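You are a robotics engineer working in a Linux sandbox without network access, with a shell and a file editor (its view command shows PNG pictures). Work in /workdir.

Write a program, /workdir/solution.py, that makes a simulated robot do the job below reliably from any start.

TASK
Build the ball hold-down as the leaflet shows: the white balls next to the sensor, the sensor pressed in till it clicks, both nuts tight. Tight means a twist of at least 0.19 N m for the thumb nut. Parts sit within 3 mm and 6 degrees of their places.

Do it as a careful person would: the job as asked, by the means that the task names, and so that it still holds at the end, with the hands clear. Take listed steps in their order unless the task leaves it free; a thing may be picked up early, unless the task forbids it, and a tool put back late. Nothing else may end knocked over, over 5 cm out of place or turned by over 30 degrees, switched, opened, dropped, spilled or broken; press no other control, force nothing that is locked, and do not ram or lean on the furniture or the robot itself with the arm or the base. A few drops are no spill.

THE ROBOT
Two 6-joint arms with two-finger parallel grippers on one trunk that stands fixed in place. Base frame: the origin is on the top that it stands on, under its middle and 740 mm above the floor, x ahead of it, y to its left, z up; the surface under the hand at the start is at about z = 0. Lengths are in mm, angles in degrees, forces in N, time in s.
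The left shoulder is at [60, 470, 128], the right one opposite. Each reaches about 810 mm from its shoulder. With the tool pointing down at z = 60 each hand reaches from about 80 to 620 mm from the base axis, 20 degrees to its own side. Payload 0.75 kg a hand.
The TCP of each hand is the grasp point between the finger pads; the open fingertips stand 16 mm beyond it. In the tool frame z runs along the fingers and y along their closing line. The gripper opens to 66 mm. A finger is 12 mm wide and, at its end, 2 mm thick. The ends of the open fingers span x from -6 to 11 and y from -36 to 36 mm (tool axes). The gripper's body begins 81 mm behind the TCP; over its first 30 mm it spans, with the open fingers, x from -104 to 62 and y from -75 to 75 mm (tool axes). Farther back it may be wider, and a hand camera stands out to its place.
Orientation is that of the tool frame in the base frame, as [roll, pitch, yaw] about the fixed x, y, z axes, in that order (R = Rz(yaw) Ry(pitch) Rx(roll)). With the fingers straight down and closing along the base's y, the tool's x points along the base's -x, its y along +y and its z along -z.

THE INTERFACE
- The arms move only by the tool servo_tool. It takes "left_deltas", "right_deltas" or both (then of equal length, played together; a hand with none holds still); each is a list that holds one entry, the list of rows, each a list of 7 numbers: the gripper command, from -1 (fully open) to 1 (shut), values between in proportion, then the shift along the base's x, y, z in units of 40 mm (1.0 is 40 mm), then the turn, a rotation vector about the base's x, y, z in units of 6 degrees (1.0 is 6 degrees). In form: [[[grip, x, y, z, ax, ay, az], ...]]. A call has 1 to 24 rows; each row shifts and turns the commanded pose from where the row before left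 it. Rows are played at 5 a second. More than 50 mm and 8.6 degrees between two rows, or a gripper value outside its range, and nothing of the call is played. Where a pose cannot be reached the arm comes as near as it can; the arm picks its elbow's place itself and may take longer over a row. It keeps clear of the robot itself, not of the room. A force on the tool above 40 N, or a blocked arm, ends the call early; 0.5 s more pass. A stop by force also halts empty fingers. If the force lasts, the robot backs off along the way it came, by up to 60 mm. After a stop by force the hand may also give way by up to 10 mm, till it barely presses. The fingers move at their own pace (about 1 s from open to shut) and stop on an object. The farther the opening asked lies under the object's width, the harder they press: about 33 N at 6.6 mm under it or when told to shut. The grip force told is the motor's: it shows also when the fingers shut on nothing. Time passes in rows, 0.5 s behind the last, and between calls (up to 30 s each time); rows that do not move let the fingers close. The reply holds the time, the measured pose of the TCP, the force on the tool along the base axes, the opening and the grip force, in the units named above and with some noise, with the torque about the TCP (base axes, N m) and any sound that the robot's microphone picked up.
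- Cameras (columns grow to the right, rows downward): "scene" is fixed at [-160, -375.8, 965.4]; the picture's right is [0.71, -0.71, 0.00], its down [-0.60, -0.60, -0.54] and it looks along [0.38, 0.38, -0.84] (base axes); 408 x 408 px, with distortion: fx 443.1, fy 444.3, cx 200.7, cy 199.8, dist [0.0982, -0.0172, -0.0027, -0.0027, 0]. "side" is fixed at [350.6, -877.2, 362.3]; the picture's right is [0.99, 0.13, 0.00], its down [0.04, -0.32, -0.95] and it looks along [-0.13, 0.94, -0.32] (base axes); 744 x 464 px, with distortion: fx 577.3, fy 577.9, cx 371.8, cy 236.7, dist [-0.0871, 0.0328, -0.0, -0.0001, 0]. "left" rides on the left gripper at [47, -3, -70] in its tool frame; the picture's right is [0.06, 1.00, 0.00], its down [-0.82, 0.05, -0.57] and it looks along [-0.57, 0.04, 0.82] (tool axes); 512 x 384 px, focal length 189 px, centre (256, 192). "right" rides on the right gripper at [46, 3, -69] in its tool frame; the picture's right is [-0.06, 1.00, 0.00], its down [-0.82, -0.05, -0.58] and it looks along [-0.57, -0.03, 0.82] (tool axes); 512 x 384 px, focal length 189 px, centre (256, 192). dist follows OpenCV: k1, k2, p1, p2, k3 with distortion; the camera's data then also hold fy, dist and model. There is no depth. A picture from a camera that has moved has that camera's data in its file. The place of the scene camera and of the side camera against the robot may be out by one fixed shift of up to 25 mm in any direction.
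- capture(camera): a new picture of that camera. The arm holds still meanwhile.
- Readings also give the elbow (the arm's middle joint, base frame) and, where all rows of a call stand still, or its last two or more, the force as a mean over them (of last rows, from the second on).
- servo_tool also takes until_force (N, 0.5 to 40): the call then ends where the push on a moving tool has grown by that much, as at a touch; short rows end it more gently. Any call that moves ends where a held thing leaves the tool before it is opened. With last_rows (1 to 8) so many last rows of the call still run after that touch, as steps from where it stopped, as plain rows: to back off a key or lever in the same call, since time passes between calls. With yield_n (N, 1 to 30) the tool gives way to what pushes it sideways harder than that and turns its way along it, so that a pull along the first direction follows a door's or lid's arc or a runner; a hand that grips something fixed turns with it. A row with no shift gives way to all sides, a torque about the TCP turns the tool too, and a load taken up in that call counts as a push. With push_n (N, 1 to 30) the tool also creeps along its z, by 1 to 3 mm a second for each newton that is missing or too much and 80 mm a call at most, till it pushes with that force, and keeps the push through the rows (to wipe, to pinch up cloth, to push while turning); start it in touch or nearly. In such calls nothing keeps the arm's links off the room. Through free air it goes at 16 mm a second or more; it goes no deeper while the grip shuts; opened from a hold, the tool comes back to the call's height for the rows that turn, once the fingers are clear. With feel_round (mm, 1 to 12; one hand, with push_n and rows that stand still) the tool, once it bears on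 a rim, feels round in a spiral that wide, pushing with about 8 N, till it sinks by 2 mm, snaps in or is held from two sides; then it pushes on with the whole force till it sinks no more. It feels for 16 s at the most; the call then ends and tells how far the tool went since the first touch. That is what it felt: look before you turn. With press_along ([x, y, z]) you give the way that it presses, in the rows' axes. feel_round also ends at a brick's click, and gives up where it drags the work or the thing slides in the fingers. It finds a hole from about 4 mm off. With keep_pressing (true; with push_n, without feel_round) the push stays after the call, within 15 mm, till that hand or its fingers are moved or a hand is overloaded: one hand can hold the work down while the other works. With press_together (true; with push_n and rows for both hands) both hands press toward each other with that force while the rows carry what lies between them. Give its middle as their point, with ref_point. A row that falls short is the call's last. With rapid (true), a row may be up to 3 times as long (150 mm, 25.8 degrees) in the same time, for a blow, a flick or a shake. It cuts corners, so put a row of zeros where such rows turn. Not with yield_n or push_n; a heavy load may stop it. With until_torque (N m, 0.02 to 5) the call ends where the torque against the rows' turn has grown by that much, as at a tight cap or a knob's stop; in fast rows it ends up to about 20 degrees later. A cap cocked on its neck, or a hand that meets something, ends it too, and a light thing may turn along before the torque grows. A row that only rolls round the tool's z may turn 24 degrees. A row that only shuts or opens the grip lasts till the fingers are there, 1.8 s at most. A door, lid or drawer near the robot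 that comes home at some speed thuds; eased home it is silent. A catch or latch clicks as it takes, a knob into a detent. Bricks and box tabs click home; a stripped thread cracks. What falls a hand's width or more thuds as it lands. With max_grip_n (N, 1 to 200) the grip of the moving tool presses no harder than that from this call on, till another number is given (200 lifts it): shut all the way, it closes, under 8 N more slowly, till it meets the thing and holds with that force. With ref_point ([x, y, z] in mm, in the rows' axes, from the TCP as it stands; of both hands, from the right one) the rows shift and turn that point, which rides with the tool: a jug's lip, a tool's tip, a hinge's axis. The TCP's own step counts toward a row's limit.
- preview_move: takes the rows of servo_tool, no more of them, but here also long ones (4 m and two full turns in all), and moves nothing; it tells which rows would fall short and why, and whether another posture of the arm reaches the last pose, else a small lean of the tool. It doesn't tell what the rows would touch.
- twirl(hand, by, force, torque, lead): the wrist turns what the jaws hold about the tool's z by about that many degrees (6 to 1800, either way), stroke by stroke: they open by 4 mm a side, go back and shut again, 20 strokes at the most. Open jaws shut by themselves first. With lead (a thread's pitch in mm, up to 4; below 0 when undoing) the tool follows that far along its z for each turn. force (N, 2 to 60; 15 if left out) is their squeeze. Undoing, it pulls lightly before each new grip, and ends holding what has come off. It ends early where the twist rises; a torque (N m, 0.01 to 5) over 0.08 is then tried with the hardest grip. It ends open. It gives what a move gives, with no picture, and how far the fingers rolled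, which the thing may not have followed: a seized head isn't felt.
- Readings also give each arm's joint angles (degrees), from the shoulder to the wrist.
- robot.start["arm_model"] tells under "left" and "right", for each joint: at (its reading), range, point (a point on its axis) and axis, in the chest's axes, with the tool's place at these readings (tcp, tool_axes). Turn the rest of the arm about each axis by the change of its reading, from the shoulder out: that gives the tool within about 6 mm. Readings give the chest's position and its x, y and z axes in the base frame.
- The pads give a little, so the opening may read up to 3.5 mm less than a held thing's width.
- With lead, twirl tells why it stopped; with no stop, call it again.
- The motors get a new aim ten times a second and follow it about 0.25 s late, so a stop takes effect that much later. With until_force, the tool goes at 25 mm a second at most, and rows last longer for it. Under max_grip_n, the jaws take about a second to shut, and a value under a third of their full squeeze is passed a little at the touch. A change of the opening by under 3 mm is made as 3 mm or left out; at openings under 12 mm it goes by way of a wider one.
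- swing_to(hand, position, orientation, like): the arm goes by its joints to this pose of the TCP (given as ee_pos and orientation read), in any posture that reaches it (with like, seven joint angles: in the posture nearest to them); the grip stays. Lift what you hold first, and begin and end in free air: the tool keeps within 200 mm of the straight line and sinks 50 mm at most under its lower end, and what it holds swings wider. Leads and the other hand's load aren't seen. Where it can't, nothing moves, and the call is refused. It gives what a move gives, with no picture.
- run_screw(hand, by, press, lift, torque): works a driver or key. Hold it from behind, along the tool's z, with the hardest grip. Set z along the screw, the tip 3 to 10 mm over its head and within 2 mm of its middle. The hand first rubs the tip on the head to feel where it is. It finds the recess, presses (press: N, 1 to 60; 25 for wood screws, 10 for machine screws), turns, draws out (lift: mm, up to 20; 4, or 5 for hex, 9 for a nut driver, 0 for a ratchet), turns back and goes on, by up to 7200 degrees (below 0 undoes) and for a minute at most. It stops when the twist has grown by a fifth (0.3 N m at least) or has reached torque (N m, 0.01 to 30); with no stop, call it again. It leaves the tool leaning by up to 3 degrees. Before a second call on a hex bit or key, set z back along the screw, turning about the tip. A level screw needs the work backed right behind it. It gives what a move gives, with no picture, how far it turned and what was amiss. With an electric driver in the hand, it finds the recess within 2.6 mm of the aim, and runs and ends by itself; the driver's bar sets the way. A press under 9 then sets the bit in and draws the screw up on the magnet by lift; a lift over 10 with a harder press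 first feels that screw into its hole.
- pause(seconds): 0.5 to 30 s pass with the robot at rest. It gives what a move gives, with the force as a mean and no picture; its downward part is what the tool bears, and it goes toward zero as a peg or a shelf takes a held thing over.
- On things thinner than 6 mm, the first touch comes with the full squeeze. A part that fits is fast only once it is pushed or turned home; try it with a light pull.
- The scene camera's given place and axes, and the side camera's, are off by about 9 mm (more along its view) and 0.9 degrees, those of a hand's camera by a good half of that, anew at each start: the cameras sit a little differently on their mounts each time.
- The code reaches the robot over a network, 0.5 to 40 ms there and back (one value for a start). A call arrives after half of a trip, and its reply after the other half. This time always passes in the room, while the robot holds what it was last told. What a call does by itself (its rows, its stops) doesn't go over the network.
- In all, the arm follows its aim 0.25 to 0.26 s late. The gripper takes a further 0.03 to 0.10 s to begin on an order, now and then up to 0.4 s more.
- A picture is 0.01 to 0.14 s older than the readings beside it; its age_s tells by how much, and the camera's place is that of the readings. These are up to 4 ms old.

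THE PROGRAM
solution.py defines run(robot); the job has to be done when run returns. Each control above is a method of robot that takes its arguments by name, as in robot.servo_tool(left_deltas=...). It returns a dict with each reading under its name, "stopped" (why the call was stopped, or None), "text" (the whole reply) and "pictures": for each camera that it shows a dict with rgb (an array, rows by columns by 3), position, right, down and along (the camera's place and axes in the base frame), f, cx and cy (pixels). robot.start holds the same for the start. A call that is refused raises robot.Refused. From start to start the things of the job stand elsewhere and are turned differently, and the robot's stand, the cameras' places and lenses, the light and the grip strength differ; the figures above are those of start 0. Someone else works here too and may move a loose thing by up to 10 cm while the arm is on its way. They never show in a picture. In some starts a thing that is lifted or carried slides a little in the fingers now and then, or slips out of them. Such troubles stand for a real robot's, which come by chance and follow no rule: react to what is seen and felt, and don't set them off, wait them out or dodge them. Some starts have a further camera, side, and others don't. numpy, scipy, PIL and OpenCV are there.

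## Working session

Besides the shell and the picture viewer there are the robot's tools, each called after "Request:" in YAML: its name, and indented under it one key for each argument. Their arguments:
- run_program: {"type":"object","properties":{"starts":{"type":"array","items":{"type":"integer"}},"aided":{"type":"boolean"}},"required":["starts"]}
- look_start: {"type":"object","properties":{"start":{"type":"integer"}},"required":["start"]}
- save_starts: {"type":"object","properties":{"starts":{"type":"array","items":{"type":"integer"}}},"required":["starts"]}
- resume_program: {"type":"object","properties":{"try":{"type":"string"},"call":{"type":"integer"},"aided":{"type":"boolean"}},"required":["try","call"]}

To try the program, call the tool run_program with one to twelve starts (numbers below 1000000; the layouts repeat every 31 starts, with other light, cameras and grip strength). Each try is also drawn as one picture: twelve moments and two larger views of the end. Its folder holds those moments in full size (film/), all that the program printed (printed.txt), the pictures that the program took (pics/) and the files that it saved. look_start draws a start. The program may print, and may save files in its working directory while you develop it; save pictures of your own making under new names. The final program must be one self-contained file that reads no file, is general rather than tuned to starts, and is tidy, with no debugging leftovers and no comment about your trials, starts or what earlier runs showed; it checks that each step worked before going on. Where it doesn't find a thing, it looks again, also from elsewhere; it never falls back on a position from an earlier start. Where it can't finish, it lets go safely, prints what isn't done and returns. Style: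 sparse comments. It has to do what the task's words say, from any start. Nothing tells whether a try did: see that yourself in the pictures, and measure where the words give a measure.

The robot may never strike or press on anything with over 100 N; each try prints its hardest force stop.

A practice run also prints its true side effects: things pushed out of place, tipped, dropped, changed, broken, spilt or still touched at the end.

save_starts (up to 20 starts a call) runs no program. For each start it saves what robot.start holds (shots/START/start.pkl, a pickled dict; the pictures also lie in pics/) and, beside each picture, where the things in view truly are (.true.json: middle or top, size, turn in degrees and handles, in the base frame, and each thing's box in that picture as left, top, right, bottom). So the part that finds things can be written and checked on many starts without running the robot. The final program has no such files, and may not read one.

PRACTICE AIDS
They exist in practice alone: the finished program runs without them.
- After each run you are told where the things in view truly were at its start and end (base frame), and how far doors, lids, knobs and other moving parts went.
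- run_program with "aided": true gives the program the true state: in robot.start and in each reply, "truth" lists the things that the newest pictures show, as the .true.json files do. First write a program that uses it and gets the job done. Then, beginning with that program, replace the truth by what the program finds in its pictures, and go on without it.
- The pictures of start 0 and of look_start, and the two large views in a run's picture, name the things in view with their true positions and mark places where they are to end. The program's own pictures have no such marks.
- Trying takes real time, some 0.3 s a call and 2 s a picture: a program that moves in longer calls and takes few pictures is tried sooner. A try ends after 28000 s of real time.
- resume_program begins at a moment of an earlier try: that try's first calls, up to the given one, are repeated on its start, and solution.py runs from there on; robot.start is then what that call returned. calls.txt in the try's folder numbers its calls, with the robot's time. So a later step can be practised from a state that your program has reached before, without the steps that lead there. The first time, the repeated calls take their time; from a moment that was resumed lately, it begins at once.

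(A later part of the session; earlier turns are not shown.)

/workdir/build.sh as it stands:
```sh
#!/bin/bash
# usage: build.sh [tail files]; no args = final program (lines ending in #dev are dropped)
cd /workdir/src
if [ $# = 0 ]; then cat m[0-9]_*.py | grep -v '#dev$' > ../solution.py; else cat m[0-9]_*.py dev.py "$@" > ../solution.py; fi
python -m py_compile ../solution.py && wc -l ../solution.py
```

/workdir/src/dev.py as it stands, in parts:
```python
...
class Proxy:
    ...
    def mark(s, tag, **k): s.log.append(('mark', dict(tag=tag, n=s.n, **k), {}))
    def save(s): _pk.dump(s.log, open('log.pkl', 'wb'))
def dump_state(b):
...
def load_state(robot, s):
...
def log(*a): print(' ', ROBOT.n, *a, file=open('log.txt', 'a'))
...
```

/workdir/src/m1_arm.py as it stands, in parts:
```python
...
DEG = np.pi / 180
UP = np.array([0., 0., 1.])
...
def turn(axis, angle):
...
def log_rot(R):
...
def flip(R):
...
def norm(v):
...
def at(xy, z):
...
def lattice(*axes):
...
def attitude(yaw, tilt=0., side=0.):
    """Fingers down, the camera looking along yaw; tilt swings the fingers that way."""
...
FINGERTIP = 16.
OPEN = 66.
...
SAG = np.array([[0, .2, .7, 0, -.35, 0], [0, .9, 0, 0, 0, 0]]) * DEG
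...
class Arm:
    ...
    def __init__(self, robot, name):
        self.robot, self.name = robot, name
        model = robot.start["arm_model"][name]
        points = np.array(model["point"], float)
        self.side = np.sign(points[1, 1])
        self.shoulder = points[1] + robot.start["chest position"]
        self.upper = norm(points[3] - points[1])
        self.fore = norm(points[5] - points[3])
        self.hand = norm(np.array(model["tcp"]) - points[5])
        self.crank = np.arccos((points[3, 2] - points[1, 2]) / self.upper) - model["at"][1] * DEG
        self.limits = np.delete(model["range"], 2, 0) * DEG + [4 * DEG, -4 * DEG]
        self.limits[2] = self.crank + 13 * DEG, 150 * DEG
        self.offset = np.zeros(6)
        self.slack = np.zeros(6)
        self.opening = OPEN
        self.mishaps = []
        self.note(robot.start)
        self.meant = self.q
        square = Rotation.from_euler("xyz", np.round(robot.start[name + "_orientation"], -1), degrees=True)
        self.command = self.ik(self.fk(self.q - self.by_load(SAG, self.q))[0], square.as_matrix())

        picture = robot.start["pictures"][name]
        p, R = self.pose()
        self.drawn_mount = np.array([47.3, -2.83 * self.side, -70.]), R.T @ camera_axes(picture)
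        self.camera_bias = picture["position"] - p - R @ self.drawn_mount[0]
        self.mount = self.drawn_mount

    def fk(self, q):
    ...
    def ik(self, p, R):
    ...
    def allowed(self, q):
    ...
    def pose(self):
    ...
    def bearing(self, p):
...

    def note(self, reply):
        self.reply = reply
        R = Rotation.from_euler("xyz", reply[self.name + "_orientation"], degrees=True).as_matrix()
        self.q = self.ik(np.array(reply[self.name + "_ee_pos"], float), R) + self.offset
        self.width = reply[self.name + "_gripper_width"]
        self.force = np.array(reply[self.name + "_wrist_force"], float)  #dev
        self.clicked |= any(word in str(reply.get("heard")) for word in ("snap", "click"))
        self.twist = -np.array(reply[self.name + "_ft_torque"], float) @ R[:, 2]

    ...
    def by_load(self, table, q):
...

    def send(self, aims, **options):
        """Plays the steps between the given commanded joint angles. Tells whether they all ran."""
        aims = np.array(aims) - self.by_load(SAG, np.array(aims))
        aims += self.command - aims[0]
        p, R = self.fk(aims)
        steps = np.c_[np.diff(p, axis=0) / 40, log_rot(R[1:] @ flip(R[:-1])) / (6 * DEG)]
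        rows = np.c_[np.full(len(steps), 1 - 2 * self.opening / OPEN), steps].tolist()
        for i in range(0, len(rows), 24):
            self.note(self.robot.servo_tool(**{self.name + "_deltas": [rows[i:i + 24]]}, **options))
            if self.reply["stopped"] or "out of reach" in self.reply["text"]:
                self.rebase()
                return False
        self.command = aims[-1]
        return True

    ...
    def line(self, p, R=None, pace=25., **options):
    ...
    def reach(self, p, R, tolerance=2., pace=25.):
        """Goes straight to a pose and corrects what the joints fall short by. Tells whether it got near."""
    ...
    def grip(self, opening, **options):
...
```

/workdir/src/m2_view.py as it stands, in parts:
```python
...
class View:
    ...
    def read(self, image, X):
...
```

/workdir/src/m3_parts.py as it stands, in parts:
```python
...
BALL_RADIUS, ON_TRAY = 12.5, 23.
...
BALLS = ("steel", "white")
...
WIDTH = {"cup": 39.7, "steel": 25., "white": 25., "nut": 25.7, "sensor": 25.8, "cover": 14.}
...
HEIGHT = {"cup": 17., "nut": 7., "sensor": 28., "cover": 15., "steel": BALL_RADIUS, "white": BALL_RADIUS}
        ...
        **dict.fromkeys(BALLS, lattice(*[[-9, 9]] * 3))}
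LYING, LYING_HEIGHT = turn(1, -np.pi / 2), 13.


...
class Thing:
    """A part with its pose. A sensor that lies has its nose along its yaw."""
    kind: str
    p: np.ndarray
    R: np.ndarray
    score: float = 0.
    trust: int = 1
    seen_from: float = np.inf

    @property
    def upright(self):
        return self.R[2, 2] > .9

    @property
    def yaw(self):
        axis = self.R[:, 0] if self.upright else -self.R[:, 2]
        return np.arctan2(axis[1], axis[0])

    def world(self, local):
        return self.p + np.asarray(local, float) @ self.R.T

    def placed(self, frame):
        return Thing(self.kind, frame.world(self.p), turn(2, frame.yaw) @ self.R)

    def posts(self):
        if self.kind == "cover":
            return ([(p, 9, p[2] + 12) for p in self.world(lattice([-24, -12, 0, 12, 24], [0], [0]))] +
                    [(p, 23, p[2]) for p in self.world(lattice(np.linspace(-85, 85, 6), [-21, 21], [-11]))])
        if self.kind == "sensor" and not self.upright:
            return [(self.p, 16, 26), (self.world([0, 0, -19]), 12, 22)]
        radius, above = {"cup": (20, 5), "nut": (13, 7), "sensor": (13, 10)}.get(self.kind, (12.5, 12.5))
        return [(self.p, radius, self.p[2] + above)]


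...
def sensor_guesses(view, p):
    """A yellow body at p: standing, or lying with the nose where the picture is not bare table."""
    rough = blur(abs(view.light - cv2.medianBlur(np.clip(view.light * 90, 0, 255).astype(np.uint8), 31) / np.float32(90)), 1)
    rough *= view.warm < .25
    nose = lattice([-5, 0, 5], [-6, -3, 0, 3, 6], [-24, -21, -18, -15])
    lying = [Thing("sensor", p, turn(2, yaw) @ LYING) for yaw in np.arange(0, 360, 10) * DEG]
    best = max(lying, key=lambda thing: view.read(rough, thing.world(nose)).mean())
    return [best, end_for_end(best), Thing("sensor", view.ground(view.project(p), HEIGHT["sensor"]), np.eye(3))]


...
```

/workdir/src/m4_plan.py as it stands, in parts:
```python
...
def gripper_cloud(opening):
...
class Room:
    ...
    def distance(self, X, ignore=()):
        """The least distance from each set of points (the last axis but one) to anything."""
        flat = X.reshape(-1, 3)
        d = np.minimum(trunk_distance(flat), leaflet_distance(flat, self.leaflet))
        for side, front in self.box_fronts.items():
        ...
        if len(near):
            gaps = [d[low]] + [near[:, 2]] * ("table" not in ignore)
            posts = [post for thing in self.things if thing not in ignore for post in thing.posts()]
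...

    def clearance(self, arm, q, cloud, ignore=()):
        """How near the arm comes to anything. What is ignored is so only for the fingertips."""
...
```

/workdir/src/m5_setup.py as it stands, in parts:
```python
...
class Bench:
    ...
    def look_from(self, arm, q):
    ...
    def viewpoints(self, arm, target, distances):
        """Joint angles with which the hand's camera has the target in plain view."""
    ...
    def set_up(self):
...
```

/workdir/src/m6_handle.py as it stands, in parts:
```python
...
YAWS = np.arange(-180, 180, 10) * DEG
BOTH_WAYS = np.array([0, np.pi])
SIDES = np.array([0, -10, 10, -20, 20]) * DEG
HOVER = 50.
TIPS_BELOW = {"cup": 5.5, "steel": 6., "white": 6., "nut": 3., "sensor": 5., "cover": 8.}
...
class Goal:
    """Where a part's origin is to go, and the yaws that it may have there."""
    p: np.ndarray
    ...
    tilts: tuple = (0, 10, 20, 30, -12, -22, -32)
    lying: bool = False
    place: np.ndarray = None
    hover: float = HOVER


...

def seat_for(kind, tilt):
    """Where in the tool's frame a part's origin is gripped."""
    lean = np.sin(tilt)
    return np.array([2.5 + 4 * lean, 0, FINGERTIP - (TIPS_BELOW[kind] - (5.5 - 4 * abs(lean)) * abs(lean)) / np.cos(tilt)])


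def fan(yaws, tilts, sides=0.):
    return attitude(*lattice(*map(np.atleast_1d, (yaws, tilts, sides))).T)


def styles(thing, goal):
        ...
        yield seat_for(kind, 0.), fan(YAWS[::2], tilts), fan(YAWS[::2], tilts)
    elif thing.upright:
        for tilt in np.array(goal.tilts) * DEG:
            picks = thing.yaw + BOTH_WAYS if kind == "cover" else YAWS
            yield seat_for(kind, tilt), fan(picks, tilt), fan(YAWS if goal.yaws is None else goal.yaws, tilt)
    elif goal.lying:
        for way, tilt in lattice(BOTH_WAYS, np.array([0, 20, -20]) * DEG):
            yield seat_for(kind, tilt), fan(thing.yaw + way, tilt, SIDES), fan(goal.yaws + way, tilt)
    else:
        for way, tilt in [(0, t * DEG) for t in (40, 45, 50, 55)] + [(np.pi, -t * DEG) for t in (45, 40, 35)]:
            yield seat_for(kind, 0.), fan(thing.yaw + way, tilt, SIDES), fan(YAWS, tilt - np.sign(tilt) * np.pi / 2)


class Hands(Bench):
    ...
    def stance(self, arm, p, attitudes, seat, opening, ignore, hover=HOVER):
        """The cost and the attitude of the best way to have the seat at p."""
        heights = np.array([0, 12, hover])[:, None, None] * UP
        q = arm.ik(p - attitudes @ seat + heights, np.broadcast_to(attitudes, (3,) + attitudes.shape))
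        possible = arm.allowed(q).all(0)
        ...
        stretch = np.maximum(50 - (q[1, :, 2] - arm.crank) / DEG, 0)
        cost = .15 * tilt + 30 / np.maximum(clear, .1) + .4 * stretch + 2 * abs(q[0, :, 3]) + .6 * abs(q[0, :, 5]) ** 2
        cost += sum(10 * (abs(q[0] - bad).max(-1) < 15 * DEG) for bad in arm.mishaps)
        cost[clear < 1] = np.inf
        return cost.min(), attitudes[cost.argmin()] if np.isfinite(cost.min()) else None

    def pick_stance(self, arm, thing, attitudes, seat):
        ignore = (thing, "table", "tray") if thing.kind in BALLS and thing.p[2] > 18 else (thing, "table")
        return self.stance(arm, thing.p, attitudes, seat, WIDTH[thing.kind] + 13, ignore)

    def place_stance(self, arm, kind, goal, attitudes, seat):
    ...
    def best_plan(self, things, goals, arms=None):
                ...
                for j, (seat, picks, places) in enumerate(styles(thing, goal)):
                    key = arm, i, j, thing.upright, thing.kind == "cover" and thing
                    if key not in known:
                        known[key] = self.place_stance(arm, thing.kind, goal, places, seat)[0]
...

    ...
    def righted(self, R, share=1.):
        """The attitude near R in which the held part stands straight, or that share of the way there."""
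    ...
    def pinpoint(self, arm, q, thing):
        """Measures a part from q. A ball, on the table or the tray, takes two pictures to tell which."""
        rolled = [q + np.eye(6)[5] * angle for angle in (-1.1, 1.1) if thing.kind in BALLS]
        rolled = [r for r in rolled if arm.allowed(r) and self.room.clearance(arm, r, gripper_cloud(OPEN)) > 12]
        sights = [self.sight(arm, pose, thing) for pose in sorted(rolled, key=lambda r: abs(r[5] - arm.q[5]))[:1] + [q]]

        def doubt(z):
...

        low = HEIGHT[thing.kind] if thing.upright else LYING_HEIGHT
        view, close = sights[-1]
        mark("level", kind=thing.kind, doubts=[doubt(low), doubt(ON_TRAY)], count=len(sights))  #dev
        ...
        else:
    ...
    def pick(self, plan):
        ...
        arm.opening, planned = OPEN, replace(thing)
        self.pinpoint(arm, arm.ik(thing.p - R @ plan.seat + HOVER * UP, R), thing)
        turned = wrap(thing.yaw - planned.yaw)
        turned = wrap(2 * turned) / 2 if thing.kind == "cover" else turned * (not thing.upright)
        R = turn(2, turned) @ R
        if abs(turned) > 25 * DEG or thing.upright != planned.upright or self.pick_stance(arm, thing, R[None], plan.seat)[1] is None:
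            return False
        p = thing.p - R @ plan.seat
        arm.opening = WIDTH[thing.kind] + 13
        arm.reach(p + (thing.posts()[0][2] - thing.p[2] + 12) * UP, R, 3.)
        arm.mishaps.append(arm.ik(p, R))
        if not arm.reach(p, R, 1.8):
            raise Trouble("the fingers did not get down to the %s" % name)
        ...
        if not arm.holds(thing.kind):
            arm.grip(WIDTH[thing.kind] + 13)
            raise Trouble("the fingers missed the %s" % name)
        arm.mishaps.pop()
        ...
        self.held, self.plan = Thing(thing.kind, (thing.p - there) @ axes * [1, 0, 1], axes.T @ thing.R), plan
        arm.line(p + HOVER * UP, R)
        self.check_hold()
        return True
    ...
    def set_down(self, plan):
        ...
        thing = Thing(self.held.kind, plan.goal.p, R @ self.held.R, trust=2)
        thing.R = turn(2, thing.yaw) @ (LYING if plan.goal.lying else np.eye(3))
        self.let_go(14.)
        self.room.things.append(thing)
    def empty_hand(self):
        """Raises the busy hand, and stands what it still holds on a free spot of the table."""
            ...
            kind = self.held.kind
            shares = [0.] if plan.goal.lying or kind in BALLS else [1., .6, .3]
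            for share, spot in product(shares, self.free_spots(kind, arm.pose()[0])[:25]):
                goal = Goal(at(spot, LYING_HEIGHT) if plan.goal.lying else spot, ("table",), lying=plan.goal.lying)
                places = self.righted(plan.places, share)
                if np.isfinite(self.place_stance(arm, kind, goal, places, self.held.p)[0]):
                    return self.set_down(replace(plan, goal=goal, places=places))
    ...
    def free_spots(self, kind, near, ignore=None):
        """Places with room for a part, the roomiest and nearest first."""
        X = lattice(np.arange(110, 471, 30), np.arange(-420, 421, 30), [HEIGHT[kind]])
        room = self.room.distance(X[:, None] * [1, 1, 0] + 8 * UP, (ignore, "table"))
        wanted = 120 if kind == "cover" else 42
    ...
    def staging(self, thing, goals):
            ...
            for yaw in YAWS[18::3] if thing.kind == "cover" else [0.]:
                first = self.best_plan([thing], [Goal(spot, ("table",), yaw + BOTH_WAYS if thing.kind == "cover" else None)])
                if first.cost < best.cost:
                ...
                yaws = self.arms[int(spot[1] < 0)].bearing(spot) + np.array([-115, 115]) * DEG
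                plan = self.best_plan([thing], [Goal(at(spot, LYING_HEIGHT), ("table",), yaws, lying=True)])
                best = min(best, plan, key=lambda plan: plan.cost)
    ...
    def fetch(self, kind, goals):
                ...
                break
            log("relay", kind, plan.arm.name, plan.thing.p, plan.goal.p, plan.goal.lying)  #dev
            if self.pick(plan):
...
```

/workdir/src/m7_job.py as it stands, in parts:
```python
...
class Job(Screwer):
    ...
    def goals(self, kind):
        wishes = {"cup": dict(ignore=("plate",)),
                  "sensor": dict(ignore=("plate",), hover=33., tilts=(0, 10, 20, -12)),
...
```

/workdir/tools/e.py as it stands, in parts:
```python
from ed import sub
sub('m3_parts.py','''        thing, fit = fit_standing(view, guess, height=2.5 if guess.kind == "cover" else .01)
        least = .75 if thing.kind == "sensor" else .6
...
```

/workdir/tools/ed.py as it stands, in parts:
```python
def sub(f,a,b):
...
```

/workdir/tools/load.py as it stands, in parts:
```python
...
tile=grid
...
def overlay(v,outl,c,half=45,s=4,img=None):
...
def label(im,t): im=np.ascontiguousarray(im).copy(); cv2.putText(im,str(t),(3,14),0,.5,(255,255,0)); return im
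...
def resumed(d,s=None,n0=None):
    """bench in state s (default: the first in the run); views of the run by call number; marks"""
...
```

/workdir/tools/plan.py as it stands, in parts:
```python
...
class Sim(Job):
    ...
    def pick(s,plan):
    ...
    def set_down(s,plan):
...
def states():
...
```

View /workdir/v/a.png

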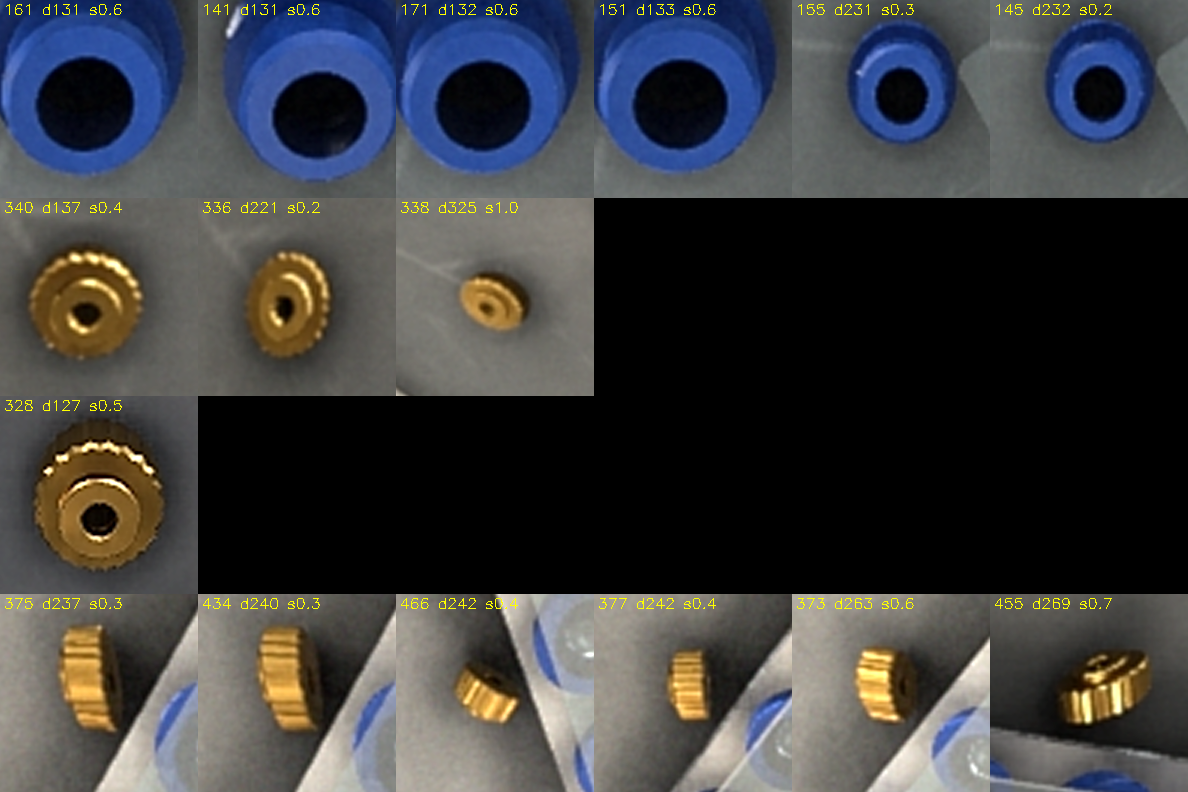

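```bash
cd /workdir; cp -r src src_038; cd tools; cat ed.py; cat > e10.py <<'EOF'
from ed import sub
# ---- arm
sub('m1_arm.py','self.crank + 13 * DEG, 150 * DEG','self.crank + 13 * DEG, 148.5 * DEG')
sub('m1_arm.py','''    def note(self, reply):''','''    def near_base(self, p):
        return norm((p - self.shoulder)[:2]) < 190

    def way_up(self, p, R):
        """Straight up; close to the arm's own base, back along the fingers."""
        return R[..., 2] / R[..., 2:, 2] if self.near_base(p) else UP + 0 * R[..., 2]

    def meets_itself(self, poses):
        """Asks the robot whether it would meet its own body at these joint angles."""
        p, R = self.fk(poses)
        if not self.near_base(p[-1]):
            return False
        out = turn(2, poses[-1][0])[:, 0]
        aims = self.ik(np.vstack([p[0] + 90 * out + 30 * UP, p - 2 * out]), R[np.r_[0, :len(R)]])
        aims = aims - self.offset - self.by_load(SAG, aims)
        rows = self.rows(np.vstack([np.linspace(self.command, aims[0], 5), aims[1:]]))
        return "fall short" in self.robot.preview_move(**{self.name + "_deltas": [rows]})["text"]

    def note(self, reply):''')
sub('m1_arm.py','''    def send(self, aims, **options):''','''    def rows(self, aims):
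        p, R = self.fk(aims)
        steps = np.c_[np.diff(p, axis=0) / 40, log_rot(R[1:] @ flip(R[:-1])) / (6 * DEG)]
        return np.c_[np.full(len(steps), 1 - 2 * self.opening / OPEN), steps].tolist()

    def send(self, aims, **options):''')
sub('m1_arm.py','''        p, R = self.fk(aims)
        steps = np.c_[np.diff(p, axis=0) / 40, log_rot(R[1:] @ flip(R[:-1])) / (6 * DEG)]
        rows = np.c_[np.full(len(steps), 1 - 2 * self.opening / OPEN), steps].tolist()
''','''        rows = self.rows(aims)
''')
# ---- parts
sub('m3_parts.py','''LYING, LYING_HEIGHT = turn(1, -np.pi / 2), 13.
''','''DRUMS = {"cup": [(19.85, -5, 5), (15.5, -17, -5)], "nut": [(12.8, -3, 7), (8, -7, -3)],
         "sensor": [(13, -9.5, 9.8), (9.5, -28, -9.5)]}
LYING, INVERTED = np.pi / 2, np.pi


def leaning(yaw, lean):
    return turn(2, yaw) @ turn(1, -lean)


def rest_height(kind, lean):
    if kind not in DRUMS:
        return HEIGHT[kind]
    return max(radius * abs(np.sin(lean)) - end * np.cos(lean) for radius, *ends in DRUMS[kind] for end in ends)
''')
sub('m3_parts.py','''    """A part with its pose. A sensor that lies has its nose along its yaw."""''','''    """A part with its pose. One that is not upright has its foot along its yaw.

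    A stray has been measured from two sides; of a doubtful one it is not known which way up it is.
    """''')
sub('m3_parts.py','''    seen_from: float = np.inf

''','''    seen_from: float = np.inf
    stray: bool = False
    doubtful: bool = False

    @property
    def lean(self):
        return np.arccos(np.clip(self.R[2, 2], -1, 1))

''')
sub('m3_parts.py','''        if self.kind == "sensor" and not self.upright:
            return [(self.p, 16, 26), (self.world([0, 0, -19]), 12, 22)]
        radius, above = {"cup": (20, 5), "nut": (13, 7), "sensor": (13, 10)}.get(self.kind, (12.5, 12.5))
        return [(self.p, radius, self.p[2] + above)]
''','''        if self.kind in BALLS:
            return [(self.p, BALL_RADIUS, self.p[2] + BALL_RADIUS)]
        posts, sine = [], np.sin(self.lean)
        for radius, bottom, top in DRUMS[self.kind][:1 if self.upright else 2]:
            middle, half = self.world([0, 0, (bottom + top) / 2]), (top - bottom) / 2
            posts.append((middle, np.hypot(radius, half * sine), middle[2] + radius * sine + half * abs(self.R[2, 2])))
        return posts
''')
sub('m3_parts.py','turn(2, yaw) @ LYING) for yaw','leaning(yaw, LYING)) for yaw')
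# ---- room
sub('m4_plan.py','''[near[:, 2]] * ("table" not in ignore)''','''[near[:, 2] * (20 if "table" in ignore else 1)]''')
# ---- handling
sub('m6_handle.py','''SIDES = np.array([0, -10, 10, -20, 20]) * DEG
''','''STEEP_TILTS = np.array([-45, -40, -35, -20, 0, 20, 40, 45, 50, 55]) * DEG
''')
sub('m6_handle.py','''    """Where a part's origin is to go, and the yaws that it may have there."""''','''    """Where a part's origin is to go, and the yaws and the lean that it is to have there."""''')
sub('m6_handle.py','''    lying: bool = False
''','''    lean: float = 0.
''')
sub('m6_handle.py','''def seat_for(kind, tilt):
    """Where in the tool's frame a part's origin is gripped."""
    lean = np.sin(tilt)
    return np.array([2.5 + 4 * lean, 0, FINGERTIP - (TIPS_BELOW[kind] - (5.5 - 4 * abs(lean)) * abs(lean)) / np.cos(tilt)])


def fan(yaws, tilts, sides=0.):
    return attitude(*lattice(*map(np.atleast_1d, (yaws, tilts, sides))).T)
''','''def seat_for(kind, tilt, lean=0.):
    """Where in the tool's frame a part's origin is gripped."""
    below, sine = min(5., rest_height(kind, lean) - 2) if lean else TIPS_BELOW[kind], np.sin(tilt)
    return np.array([2.5 + 4 * sine, 0, FINGERTIP - (below - (5.5 - 4 * abs(sine)) * abs(sine)) / np.cos(tilt)])


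def fan(yaws, tilts):
    return attitude(*lattice(np.atleast_1d(yaws), np.atleast_1d(tilts)).T)


def on_table(kind, spot, lean=0., yaws=None):
    return Goal(at(spot, rest_height(kind, lean)), ("table",), yaws, lean=lean)
''')
sub('m6_handle.py','''    elif thing.upright:
        for tilt''','''    elif thing.upright and not goal.lean:
        for tilt''')
sub('m6_handle.py','''    elif goal.lying:
        for way, tilt in lattice(BOTH_WAYS, np.array([0, 20, -20]) * DEG):
            yield seat_for(kind, tilt), fan(thing.yaw + way, tilt, SIDES), fan(goal.yaws + way, tilt)
    else:
        for way, tilt in [(0, t * DEG) for t in (40, 45, 50, 55)] + [(np.pi, -t * DEG) for t in (45, 40, 35)]:
            yield seat_for(kind, 0.), fan(thing.yaw + way, tilt, SIDES), fan(YAWS, tilt - np.sign(tilt) * np.pi / 2)
''','''    else:
        spins = thing.R @ turn(2, YAWS) @ thing.R.T
        for way, tilt in lattice(BOTH_WAYS, STEEP_TILTS):
            after = tilt - np.cos(way) * (thing.lean - goal.lean)
            if -51 * DEG < after < 56 * DEG:
                lower = min((tilt, thing.lean), (after, goal.lean), key=lambda end: rest_height(kind, end[1]))
                yield (seat_for(kind, *lower), spins @ attitude(thing.yaw + way, tilt),
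                       fan(YAWS if goal.yaws is None else goal.yaws + way, after))
''')
sub('m6_handle.py','''        heights = np.array([0, 12, hover])[:, None, None] * UP
''','''        heights = np.array([hover, 12, 0])[:, None, None] * arm.way_up(p, attitudes)
''')
sub('m6_handle.py','''2 * abs(q[0, :, 3]) + .6 * abs(q[0, :, 5]) ** 2
        cost += sum(10 * (abs(q[0] - bad).max(-1) < 15 * DEG) for bad in arm.mishaps)
        cost[clear < 1] = np.inf
        return cost.min(), attitudes[cost.argmin()] if np.isfinite(cost.min()) else None

    def pick_stance(self, arm, thing, attitudes, seat):
        ignore = (thing, "table", "tray") if thing.kind in BALLS and thing.p[2] > 18 else (thing, "table")
        return self.stance(arm, thing.p, attitudes, seat, WIDTH[thing.kind] + 13, ignore)
''','''2 * abs(q[2, :, 3]) + .6 * abs(q[2, :, 5]) ** 2
        cost += sum(10 * (abs(q[2] - bad).max(-1) < 15 * DEG) for bad in arm.mishaps)
        for i in np.argsort(cost):
            if clear[i] >= 1 and not arm.meets_itself(q[:, i]):
                return cost[i], attitudes[i]
        return np.inf, None

    def pick_stance(self, arm, thing, attitudes, seat):
        """Also gives how wide to open the fingers."""
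        ignore = (thing, "table", "tray") if thing.kind in BALLS and thing.p[2] > 18 else (thing, "table")
        for spare, risk in ((13, 0), (7, 30)):
            cost, R = self.stance(arm, thing.p, attitudes, seat, WIDTH[thing.kind] + spare, ignore)
            if R is not None:
                break
        return cost + risk, R, WIDTH[thing.kind] + spare
''')
sub('m6_handle.py','''                    key = arm, i, j, thing.upright, thing.kind == "cover" and thing
''','''                    key = arm, i, j, (thing.kind == "cover" or not thing.upright) and thing
''')
sub('m6_handle.py','''        rolled = [r for r in rolled if arm.allowed(r) and self.room.clearance(arm, r, gripper_cloud(OPEN)) > 12]
''','''        rolled = [r for r in rolled if arm.allowed(r) and self.room.clearance(arm, r, gripper_cloud(OPEN)) > 12
                  and not arm.meets_itself([r])]
''')
sub('m6_handle.py','''        low = HEIGHT[thing.kind] if thing.upright else LYING_HEIGHT
''','''        low = rest_height(thing.kind, thing.lean)
''')
sub('m6_handle.py','''        self.pinpoint(arm, arm.ik(thing.p - R @ plan.seat + HOVER * UP, R), thing)
''','''        arm.mishaps.append(arm.ik(thing.p - R @ plan.seat, R))
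        self.pinpoint(arm, arm.ik(thing.p - R @ plan.seat + HOVER * arm.way_up(thing.p, R), R), thing)
''')
sub('m6_handle.py','''        if abs(turned) > 25 * DEG or thing.upright != planned.upright or self.pick_stance(arm, thing, R[None], plan.seat)[1] is None:
            return False
        p = thing.p - R @ plan.seat
        arm.opening = WIDTH[thing.kind] + 13
        arm.reach(p + (thing.posts()[0][2] - thing.p[2] + 12) * UP, R, 3.)
        arm.mishaps.append(arm.ik(p, R))
''','''        cost, _, opening = self.pick_stance(arm, thing, R[None], plan.seat)
        if abs(turned) > 25 * DEG or thing.upright != planned.upright or not np.isfinite(cost):
            return False
        p, up, arm.opening = thing.p - R @ plan.seat, arm.way_up(thing.p, R), opening
        arm.reach(p + (max(top for *_, top in thing.posts()) - thing.p[2] + 12) * up, R, 3.)
''')
sub('m6_handle.py','''            arm.grip(WIDTH[thing.kind] + 13)
''','''            arm.grip(opening)
''')
sub('m6_handle.py','''        arm.line(p + HOVER * UP, R)
''','''        arm.line(p + HOVER * up, R)
''')
sub('m6_handle.py','''        thing.R = turn(2, thing.yaw) @ (LYING if plan.goal.lying else np.eye(3))
''','''        thing.R = leaning(thing.yaw, plan.goal.lean)
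''')
sub('m6_handle.py','''            shares = [0.] if plan.goal.lying or kind in BALLS else [1., .6, .3]
            for share, spot in product(shares, self.free_spots(kind, arm.pose()[0])[:25]):
                goal = Goal(at(spot, LYING_HEIGHT) if plan.goal.lying else spot, ("table",), lying=plan.goal.lying)
                places = self.righted(plan.places, share)
''','''            shares = [0.] if plan.goal.lean or kind in BALLS else [1., .6, .3, 0.]
            for share, spot in product(shares, self.free_spots(kind, arm.pose()[0])):
                goal, places = on_table(kind, spot, plan.goal.lean), self.righted(plan.places, share)
''')
sub('m6_handle.py','''        room = self.room.distance(X[:, None]''','''        X = X[[not any(arm.near_base(p) for arm in self.arms) for p in X]]
        room = self.room.distance(X[:, None]''')
sub('m6_handle.py','''[Goal(spot, ("table",), yaw + BOTH_WAYS if thing.kind == "cover" else None)])''','''[on_table(thing.kind, spot, 0., yaw + BOTH_WAYS if thing.kind == "cover" else None)])''')
sub('m6_handle.py','''[Goal(at(spot, LYING_HEIGHT), ("table",), yaws, lying=True)])''','''[on_table(thing.kind, spot, LYING, yaws)])''')
sub('m6_handle.py','plan.goal.p, plan.goal.lying)','plan.goal.p, plan.goal.lean / DEG)')
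sub('m7_job.py','''wishes = {"cup": dict(ignore=("plate",)),''','''wishes = {"cup": dict(ignore=("plate",), tilts=(0, 10, 20, 30, -12, -22, -32)),''')
EOF
python e10.py; cd ..; ./build.sh x0.py; cat tools/plan.py tools/fake.py | head -80
```

```text
def sub(f,a,b):
    f='/workdir/src/'+f; s=open(f).read(); assert s.count(a)==1,(f,a,s.count(a)); open(f,'w').write(s.replace(a,b))
1970 ../solution.py
from load import *
import sys,collections
NM={'ball cup':'cup','steel ball':'steel','nylon ball':'white','thumb nut':'nut','ball cover':'cover'}
class Sim(Job):
    def travel(s,arm,goal,load=None):
        if s.busy not in (None,arm): s.travel(s.busy,s.home(s.busy))
        s.busy=arm; c=gripper_cloud(arm.opening); s.room.route(arm,goal,c if load is None else np.vstack([c,load])); arm.q=arm.meant=goal
    def overlook(s,*a): raise DeadEnd('no plan')
    def pick(s,plan):
        arm,t,R=plan.arm,plan.thing,plan.pick; arm.opening=OPEN; s.picks+=1
        s.travel(arm,arm.ik(t.p-R@plan.seat+HOVER*UP,R)); s.room.forget(t); s.held,s.plan=Thing(t.kind,plan.seat,R.T@t.R),plan; arm.opening=0; arm.width=WIDTH[t.kind]
        s.tilts.append((t.kind,round(np.arccos(-R[2,2])/DEG))); return True
    def set_down(s,plan):
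        R=s.carry(plan); t=Thing(s.held.kind,plan.goal.p,R@s.held.R,trust=2); t.R=turn(2,t.yaw)@(LYING if plan.goal.lying else np.eye(3)); s.room.things.append(t); s.held=None
def states():
    f='/workdir/v/states.pkl'; S=pickle.load(open(f,'rb')) if os.path.exists(f) else {}
    for d in runs('0'):
        n=int(d.split('start')[1].split('_')[0])%31
        if n in S or not(int(d[:3])>=32 or d[:3]=='008'): continue
        if d[:3]=='008':
            r=calibrated(d); b=Job.__new__(Job); b.arms=list(r.arms.values()); b.busy=b.arms[1]; b.room=room=Room(); room.carrier=toward_bracket(r.found,r.views); room.leaflet=spot_leaflet(r.views,r.found); V=r.views[2:]
        else:
            try: b=resumed(d)
            except Exception: continue
            room=b.room; room.things=[]; V=list(b.V.values())[:22]
        for v in V: room.follow_tray(v)
        for v in V: room.update(v)
        S[n]=dump_state(b); pickle.dump(S,open(f,'wb'))
    return S
def simulate(st,seed,kinds=PLACES):
    b=load_state(None,pickle.loads(pickle.dumps(st))); b.__class__=Sim; b.picks=0; b.tilts=[]; rng=np.random.default_rng(seed)
    for a in b.arms: a.q=a.meant=b.home(a)
    if seed:
        for t in b.room.things:
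            if t.kind in('sensor','nut','cover') or rng.random()<.3:
                for _ in range(30):
                    o=Thing(t.kind,t.p+at(rng.normal(0,45,2).clip(-75,75),0),turn(2,rng.uniform(0,6.3))@t.R)
                    if t.kind in BALLS: o.p[2]=12.5
                    if all(b.room.distance(at(p,8)[None],(t,'table'))>r+15 for p,r,_ in o.posts()): t.p,t.R=o.p,o.R; break
    for kind in PLACES:
        while b.vacant(kind):
            if kind not in kinds:
                b.room.things=[t for t in b.room.things if t.kind!=kind]; b.room.fitted.append(Thing(kind,np.array(b.vacant(kind)[0]),np.eye(3))); continue
            try:
                plan=b.fetch(kind,b.goals(kind)); b.carry(plan); b.held=None; b.room.fitted.append(Thing(kind,np.array(plan.goal.place),np.eye(3)))
            except Trouble as e:
                return b,'%s %s leaflet %s'%(e,[(t.p.round().tolist(),b.room.leaflet.local(t.p).round().tolist()[:2],round(t.yaw/DEG)) for t in b.room.things if t.kind==kind][:2],(b.room.leaflet.origin.round(),round(b.room.leaflet.yaw/DEG)))
    sw=[max(np.ptp(b.sweep(a,at(p,52)))/DEG for a in b.arms) for p in b.room.carrier.world(STUDS)]
    return b,'ok sweeps %s'%np.round(sw)
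if __name__=='__main__':
    for n,st in sorted(states().items()):
        for seed in eval(sys.argv[1]):
            t=time.time(); b,r=simulate(st,seed and seed*100+n,sys.argv[2].split(',') if len(sys.argv)>2 else PLACES)
            if not seed or not r.startswith('ok'): print(n,seed,b.picks,'%.0fs'%(time.time()-t),r,flush=True)
# kinematic stand-in to test planning code without the simulator
from common import *
import sys
exec(open('/workdir/solution.py').read())
class Fake:
    class Refused(Exception): pass
    def __init__(s,n):
        s.start=start(n); s.st={k:v for k,v in s.start.items() if k!='pictures'}; s.rows=0; s.calls=0
    def servo_tool(s,**k):
        for h in('left','right'):
            if h+'_deltas' in k:
                rows=np.array(k[h+'_deltas'][0]); p=np.array(s.st[h+'_ee_pos'],float); R=Rotation.from_euler('xyz',s.st[h+'_orientation'],degrees=True)
                assert norm(rows[:,1:4]).max()*40<=50 and norm(rows[:,4:]).max()*6<=8.6,(norm(rows[:,1:4]).max()*40,norm(rows[:,4:]).max()*6)
                for r in rows: p=p+r[1:4]*40; R=Rotation.from_rotvec(r[4:]*6*DEG)*R
                s.st[h+'_ee_pos']=p; s.st[h+'_orientation']=R.as_euler('xyz',degrees=True); s.rows+=len(rows); s.calls+=1
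        return dict(s.st,stopped=None)
if __name__=='__main__':
  for n in range(31):
    r=Fake(n); b=Bench(r); t=_time.time()
    c=[t for t in truth(n) if t['name']=='ball carrier'][0]; yaw=c['yaw']*DEG; carrier=Frame(at(np.array(c['centre'])-19.5*turn(2,yaw)[:,0],26),yaw)
    b.look_from=lambda arm,q: b.travel(arm,q)
    try:
        b.travel(b.arms[0],b.home(b.arms[0])); k=[len(b.survey(a)) for a in b.arms[::-1]]
        b.room.carrier=carrier; b.room.leaflet = Frame(at([max(400, carrier.world(lattice([-106, 106], [-53, 53], [0]))[:, 0].max() + 20), 0], 0), 0.)
        k+=[len(b.calibrate_on(a,carrier)) for a in b.arms]
        print(n,k,r.rows*.2+r.calls*.5,round(_time.time()-t,1),end=' | ')
```

```bash
cd /workdir/tools; python - <<'EOF'
s=open('plan.py').read()
s=s.replace("t.R=turn(2,t.yaw)@(LYING if plan.goal.lying else np.eye(3))","t.R=leaning(t.yaw,plan.goal.lean)")
s=s.replace("R@plan.seat+HOVER*UP,R)); s.room.forget","R@plan.seat+HOVER*arm.way_up(t.p,R),R)); s.room.forget")
s=s.replace("class Sim(Job):","Arm.meets_itself=lambda a,q:False\nclass Sim(Job):")
open('plan.py','w').write(s)
EOF
cat > fl.py <<'EOF'
from plan import *
st=states()[0]
b=load_state(None,st); b.room.things=[]; b.room.tray=None
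for kind in ('nut','cup','sensor'):
  for spot in ([230,250,0],[330,-300,0],[170,-150,0],[400,330,0]):
    t=Thing(kind,at(spot,rest_height(kind,INVERTED)),leaning(0,INVERTED)); out=[]
    for y in (0,40,65,90,115,140,180):
        yaw=b.arms[int(spot[1]<0)].bearing(t.p)+y*DEG
        p1=b.best_plan([t],[on_table(kind,spot,LYING,np.array([yaw]))]); l=Thing(kind,at(spot,rest_height(kind,LYING)),leaning(yaw,LYING))
        p2=b.best_plan([l],[on_table(kind,spot)]); out.append('%d:%.0f/%.0f'%(y,p1.cost,p2.cost))
    print(kind,spot,*out)
EOF
time python fl.py
```

```text
nut [230, 250, 0] 0:inf/inf 40:inf/50 65:32/31 90:32/31 115:32/30 140:inf/33 180:inf/inf
nut [330, -300, 0] 0:31/inf 40:29/29 65:29/28 90:29/28 115:29/27 140:32/27 180:inf/32
nut [170, -150, 0] 0:33/inf 40:35/30 65:inf/28 90:inf/28 115:29/27 140:32/28 180:inf/33
nut [400, 330, 0] 0:inf/inf 40:31/31 65:31/30 90:31/30 115:31/30 140:34/30 180:inf/47
cup [230, 250, 0] 0:inf/inf 40:inf/32 65:29/29 90:30/28 115:30/28 140:inf/30 180:inf/37
cup [330, -300, 0] 0:30/inf 40:26/27 65:26/26 90:27/25 115:27/25 140:30/25 180:inf/27
cup [170, -150, 0] 0:32/inf 40:42/27 65:inf/26 90:inf/26 115:27/25 140:30/26 180:inf/28
cup [400, 330, 0] 0:inf/inf 40:29/29 65:29/28 90:29/28 115:29/28 140:32/28 180:inf/31
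sensor [230, 250, 0] 0:inf/inf 40:inf/29 65:31/28 90:31/28 115:31/28 140:inf/29 180:inf/34
sensor [330, -300, 0] 0:30/inf 40:28/26 65:28/26 90:28/25 115:28/25 140:31/25 180:inf/25
sensor [170, -150, 0] 0:33/inf 40:34/26 65:inf/25 90:inf/25 115:28/25 140:31/25 180:inf/26
sensor [400, 330, 0] 0:inf/inf 40:30/29 65:30/29 90:30/28 115:30/28 140:33/28 180:inf/28
real	2m44.537s
user	2m36.020s
sys	0m1.505s
```

```bash
cd /workdir/src; cat > x2.py <<'EOF'
def _run(robot):
    job = Job(robot); job.set_up(); mark('state', kind='set', state=dump_state(job))
    real = job.pinpoint; NM = {'cup': 'cup', 'nut': 'nut', 'sensor': 'sensor'}
    def true_of(thing):
        ts = [t for t in ROBOT.truth or [] if NM[thing.kind] in t['name'] and norm((np.array(t['centre']) - thing.p)[:2]) < 45]
        return min(ts, key=lambda t: norm(np.array(t['centre']) - thing.p), default=None)
    def pinpoint(arm, q, thing):
        if not thing.stray: return real(arm, q, thing)
        job.look_from(arm, q); t = true_of(thing); mark('hover', thing=dict(vars(thing)), truth=t)
        if t:
            mid = {'cup': -6, 'nut': 0, 'sensor': -9}[thing.kind]
            thing.p = np.array(t['centre'], float) - mid * thing.R[:, 2]
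    job.pinpoint = pinpoint
    for kind in ('cup', 'nut', 'sensor'):
        try:
            things = [t for t in job.room.things if t.kind == kind]
            for lean in (LYING, INVERTED, LYING, 0.):
                if abs(things[0].lean - lean) < .1: continue
                spots = job.free_spots(kind, at([250, 280 * np.sign(things[0].p[1])], 0), things[0] if len(things) == 1 else None)[:2]
                goals = [on_table(kind, s, lean, job.arms[int(s[1] < 0)].bearing(s) + np.array([-100, 100]) * DEG if lean == LYING else None) for s in spots]
                plan = job.best_plan(things, goals)
                if not plan.arm: log('no plan', kind, lean); break
                if not job.pick(plan): log('replan'); break
                job.set_down(plan); thing = job.room.things[-1]; thing.stray = True; things = [thing]
                arm = plan.arm; arm.opening = OPEN
                q = job.viewpoints(arm, thing.p, [170]); rng = np.random.default_rng(0)
                n0 = ROBOT.n
                for i in rng.permutation(len(q))[:5]: job.look_from(arm, q[i])
                t = true_of(thing); log(kind, lean / DEG, thing.p, thing.yaw / DEG, t)
                mark('posed', thing=dict(vars(thing)), truth=t, n0=n0)
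                if t and lean == LYING and kind == 'cup':
                    thing.R = leaning(thing.yaw, t['tilt'] * DEG)
        except Trouble as e:
            log('TROUBLE', e); job.empty_hand()
EOF
cd ..; ./build.sh x2.py
```

```text
2004 ../solution.py
```

Request:
run_program:
  starts: [0,36]
  aided: true

```text
start 0: the program ran to its end; ended at 430 s after 234 calls; force stops 0; side effects: none; picture: runs/041_start0/film.png
truly, at the start (base frame, mm): ball carrier middle [332.0, 40.0, 31.0], turned -90.0 degrees; ball cup middle [237.0, 53.0, 11.0], turned -2.0 degrees; ball cup middle [425.0, 87.0, 11.0], turned -97.0 degrees; ball cup middle [131.0, 79.0, 11.0], turned -92.0 degrees; ball cup middle [95.0, 288.0, 11.0], turned -65.0 degrees; ball cup middle [395.0, 256.0, 11.0], turned 5.0 degrees; ball cup middle [189.0, 254.0, 11.0], turned -124.0 degrees; steel ball middle [266.0, -180.0, 25.0], turned -56.0 degrees; steel ball middle [140.0, -167.0, 13.0], turned -153.0 degrees; steel ball middle [300.0, -245.0, 22.0], turned -84.0 degrees; steel ball middle [178.0, -213.0, 13.0], turned 92.0 degrees; nylon ball middle [265.0, -134.0, 25.0], turned -29.0 degrees; nylon ball middle [251.0, -251.0, 22.0], turned -84.0 degrees; ball cover middle [373.0, 412.0, 14.0], turned -35.0 degrees; thumb nut middle [397.0, -177.0, 7.0], turned -144.0 degrees; thumb nut middle [401.0, -284.0, 7.0], turned 128.0 degrees
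truly, at the end (base frame, mm): ball carrier middle [332.0, 40.0, 31.0], turned -90.0 degrees; ball cup middle [237.0, 53.0, 11.0], turned -2.0 degrees; ball cup middle [425.0, 87.0, 11.0], turned -97.0 degrees; ball cup middle [131.0, 79.0, 11.0], turned -92.0 degrees; ball cup middle [252.0, 250.0, 11.0], turned -148.0 degrees; ball cup middle [395.0, 256.0, 11.0], turned 5.0 degrees; ball cup middle [189.0, 254.0, 11.0], turned -124.0 degrees; steel ball middle [266.0, -180.0, 25.0], turned -56.0 degrees; steel ball middle [140.0, -167.0, 13.0], turned -153.0 degrees; steel ball middle [300.0, -245.0, 22.0], turned -84.0 degrees; steel ball middle [178.0, -213.0, 13.0], turned 92.0 degrees; nylon ball middle [265.0, -134.0, 25.0], turned -29.0 degrees; nylon ball middle [251.0, -251.0, 22.0], turned -84.0 degrees; ball cover middle [373.0, 412.0, 14.0], turned -35.0 degrees; thumb nut middle [397.0, -177.0, 7.0], turned -144.0 degrees; thumb nut middle [256.0, -422.0, 7.0], turned 148.0 degrees

start 36: the program ran to its end; ended at 442 s after 242 calls; force stops 0; side effects: none; picture: runs/041_start36/film.png
truly, at the start (base frame, mm): ball carrier middle [323.0, -19.0, 31.0], turned 22.0 degrees; ball cup middle [230.0, 301.0, 11.0], turned -72.0 degrees; ball cup middle [106.0, 137.0, 11.0], turned -160.0 degrees; ball cup middle [96.0, 248.0, 11.0], turned 105.0 degrees; ball cup middle [328.0, 167.0, 11.0], turned 84.0 degrees; ball cup middle [188.0, 429.0, 11.0], turned -67.0 degrees; ball cup middle [178.0, 223.0, 11.0], turned -26.0 degrees; steel ball middle [290.0, -270.0, 22.0], turned -90.0 degrees; steel ball middle [84.0, -164.0, 13.0], turned 119.0 degrees; steel ball middle [290.0, -320.0, 22.0], turned -90.0 degrees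; steel ball middle [248.0, -276.0, 25.0], turned -4.0 degrees; nylon ball middle [245.0, -147.0, 13.0], turned 72.0 degrees; nylon ball middle [120.0, -302.0, 13.0], turned 133.0 degrees; ball cover middle [461.0, 341.0, 14.0], turned 90.0 degrees; thumb nut middle [451.0, -202.0, 7.0], turned -156.0 degrees; thumb nut middle [385.0, -199.0, 7.0], turned 91.0 degrees
truly, at the end (base frame, mm): ball carrier middle [323.0, -19.0, 31.0], turned 22.0 degrees; ball cup middle [230.0, 301.0, 11.0], turned -72.0 degrees; ball cup middle [106.0, 137.0, 11.0], turned -160.0 degrees; ball cup middle [96.0, 248.0, 11.0], turned 105.0 degrees; ball cup middle [328.0, 167.0, 11.0], turned 84.0 degrees; ball cup middle [188.0, 429.0, 11.0], turned -67.0 degrees; ball cup middle [320.0, 388.0, 11.0], turned 9.0 degrees; steel ball middle [290.0, -270.0, 22.0], turned -90.0 degrees; steel ball middle [84.0, -164.0, 13.0], turned 119.0 degrees; steel ball middle [290.0, -320.0, 22.0], turned -90.0 degrees; steel ball middle [248.0, -276.0, 25.0], turned -4.0 degrees; nylon ball middle [245.0, -147.0, 13.0], turned 72.0 degrees; nylon ball middle [120.0, -302.0, 13.0], turned 133.0 degrees; ball cover middle [461.0, 341.0, 14.0], turned 90.0 degrees; thumb nut middle [257.0, -427.0, 13.0], turned -156.0 degrees; thumb nut middle [385.0, -199.0, 7.0], turned 91.0 degrees
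```

```bash
cd /workdir/tools; cat ../runs/041_start*/log.txt | cut -c1-230; cat ../runs/041_start*/printed.txt | tail -5; cat > st2.py <<'EOF'
from load import *
import sys
d=sys.argv[1]; b=resumed(d); ims=[]
M=[m for m in b.marks if m['tag']=='posed']; H=[m for m in b.marks if m['tag']=='hover']
for m in M:
    p=np.array(m['truth']['centre']) if m['truth'] else m['thing']['p']
    ns=[n for n in b.V if m['n0']<n<=m['n']]+[h['n'] for h in H if m['n']<h['n']<m['n']+4]
    row=[label(overlay(b.V[n],[],p,half=40,s=2),'%d'%n) for n in ns]; ims+=row+[np.zeros_like(row[0])]*(6-len(row))
save('a.png',tile(ims,12))
EOF
python st2.py 041_start0
```

```text
  48 cal 20 [1.3 1.7 4.2]
  79 cup 90.0 [290.  270.   19.9] -141.13249276197277 {'name': 'ball cup', 'centre': [252.0, 250.0, 11.0], 'size': [40.0, 40.0, 22.0], 'yaw': -148.0, 'tilt': 0, 'foot_top_z': [0.0, 22.0]}
  79 no plan cup 3.141592653589793
  103 nut 90.0 [ 260.  -420.    12.8] 114.14203514515901 {'name': 'thumb nut', 'centre': [257.0, -423.0, 13.0], 'size': [26.0, 26.0, 14.0], 'yaw': -156.0, 'tilt': 90, 'foot_top_z': [-4.0, 30.0]}
  124 nut 180.0 [ 260. -420.    7.] -104.96424129817404 {'name': 'thumb nut', 'centre': [254.0, -422.0, 7.0], 'size': [26.0, 26.0, 14.0], 'yaw': 166.0, 'tilt': 180, 'foot_top_z': [0.0, 14.0]}
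  148 nut 90.0 [ 260.  -390.    12.8] -77.97889998997623 {'name': 'thumb nut', 'centre': [259.0, -392.0, 13.0], 'size': [26.0, 26.0, 14.0], 'yaw': 12.0, 'tilt': 90, 'foot_top_z': [-2.0, 28.0]}
  170 nut 0.0 [ 260. -420.    7.] -20.111957836561473 {'name': 'thumb nut', 'centre': [256.0, -422.0, 7.0], 'size': [26.0, 26.0, 14.0], 'yaw': 148.0, 'tilt': 0, 'foot_top_z': [0.0, 14.0]}
  191 sensor 180.0 [ 410.  -390.     9.8] -165.67352257633615 None
  213 sensor 90.0 [ 410. -360.   13.] -82.63565005127522 None
  234 sensor 0.0 [ 410. -390.   28.] -59.74330897491942 None
  48 cal 20 [1.  1.6 1.9]
  78 cup 90.0 [320.  360.   19.9] -122.93722450023978 {'name': 'ball cup', 'centre': [319.0, 351.0, 20.0], 'size': [40.0, 40.0, 22.0], 'yaw': -33.0, 'tilt': 90, 'foot_top_z': [-8.0, 48.0]}
  100 cup 180.0 [320. 390.   5.] 134.6908447058801 {'name': 'ball cup', 'centre': [320.0, 386.0, 11.0], 'size': [40.0, 40.0, 22.0], 'yaw': -17.0, 'tilt': 180, 'foot_top_z': [0.0, 22.0]}
  124 cup 90.0 [320.  360.   19.9] -123.0584866856916 {'name': 'ball cup', 'centre': [320.0, 350.0, 20.0], 'size': [40.0, 40.0, 22.0], 'yaw': -33.0, 'tilt': 90, 'foot_top_z': [-3.0, 43.0]}
  147 cup 0.0 [320. 390.  17.] -70.11309452183981 {'name': 'ball cup', 'centre': [320.0, 388.0, 11.0], 'size': [40.0, 40.0, 22.0], 'yaw': 9.0, 'tilt': 0, 'foot_top_z': [0.0, 22.0]}
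  171 nut 90.0 [ 260.  -420.    12.8] 114.17100314758582 {'name': 'thumb nut', 'centre': [257.0, -427.0, 13.0], 'size': [26.0, 26.0, 14.0], 'yaw': -156.0, 'tilt': 90, 'foot_top_z': [-4.0, 30.0]}
  171 no plan nut 3.141592653589793
  194 sensor 180.0 [ 410.  -420.     9.8] 20.338827654090327 None
  217 sensor 90.0 [ 410. -420.   13.] -92.00506968305886 None
  242 sensor 0.0 [ 440. -420.   28.] -60.165731213716136 None
```

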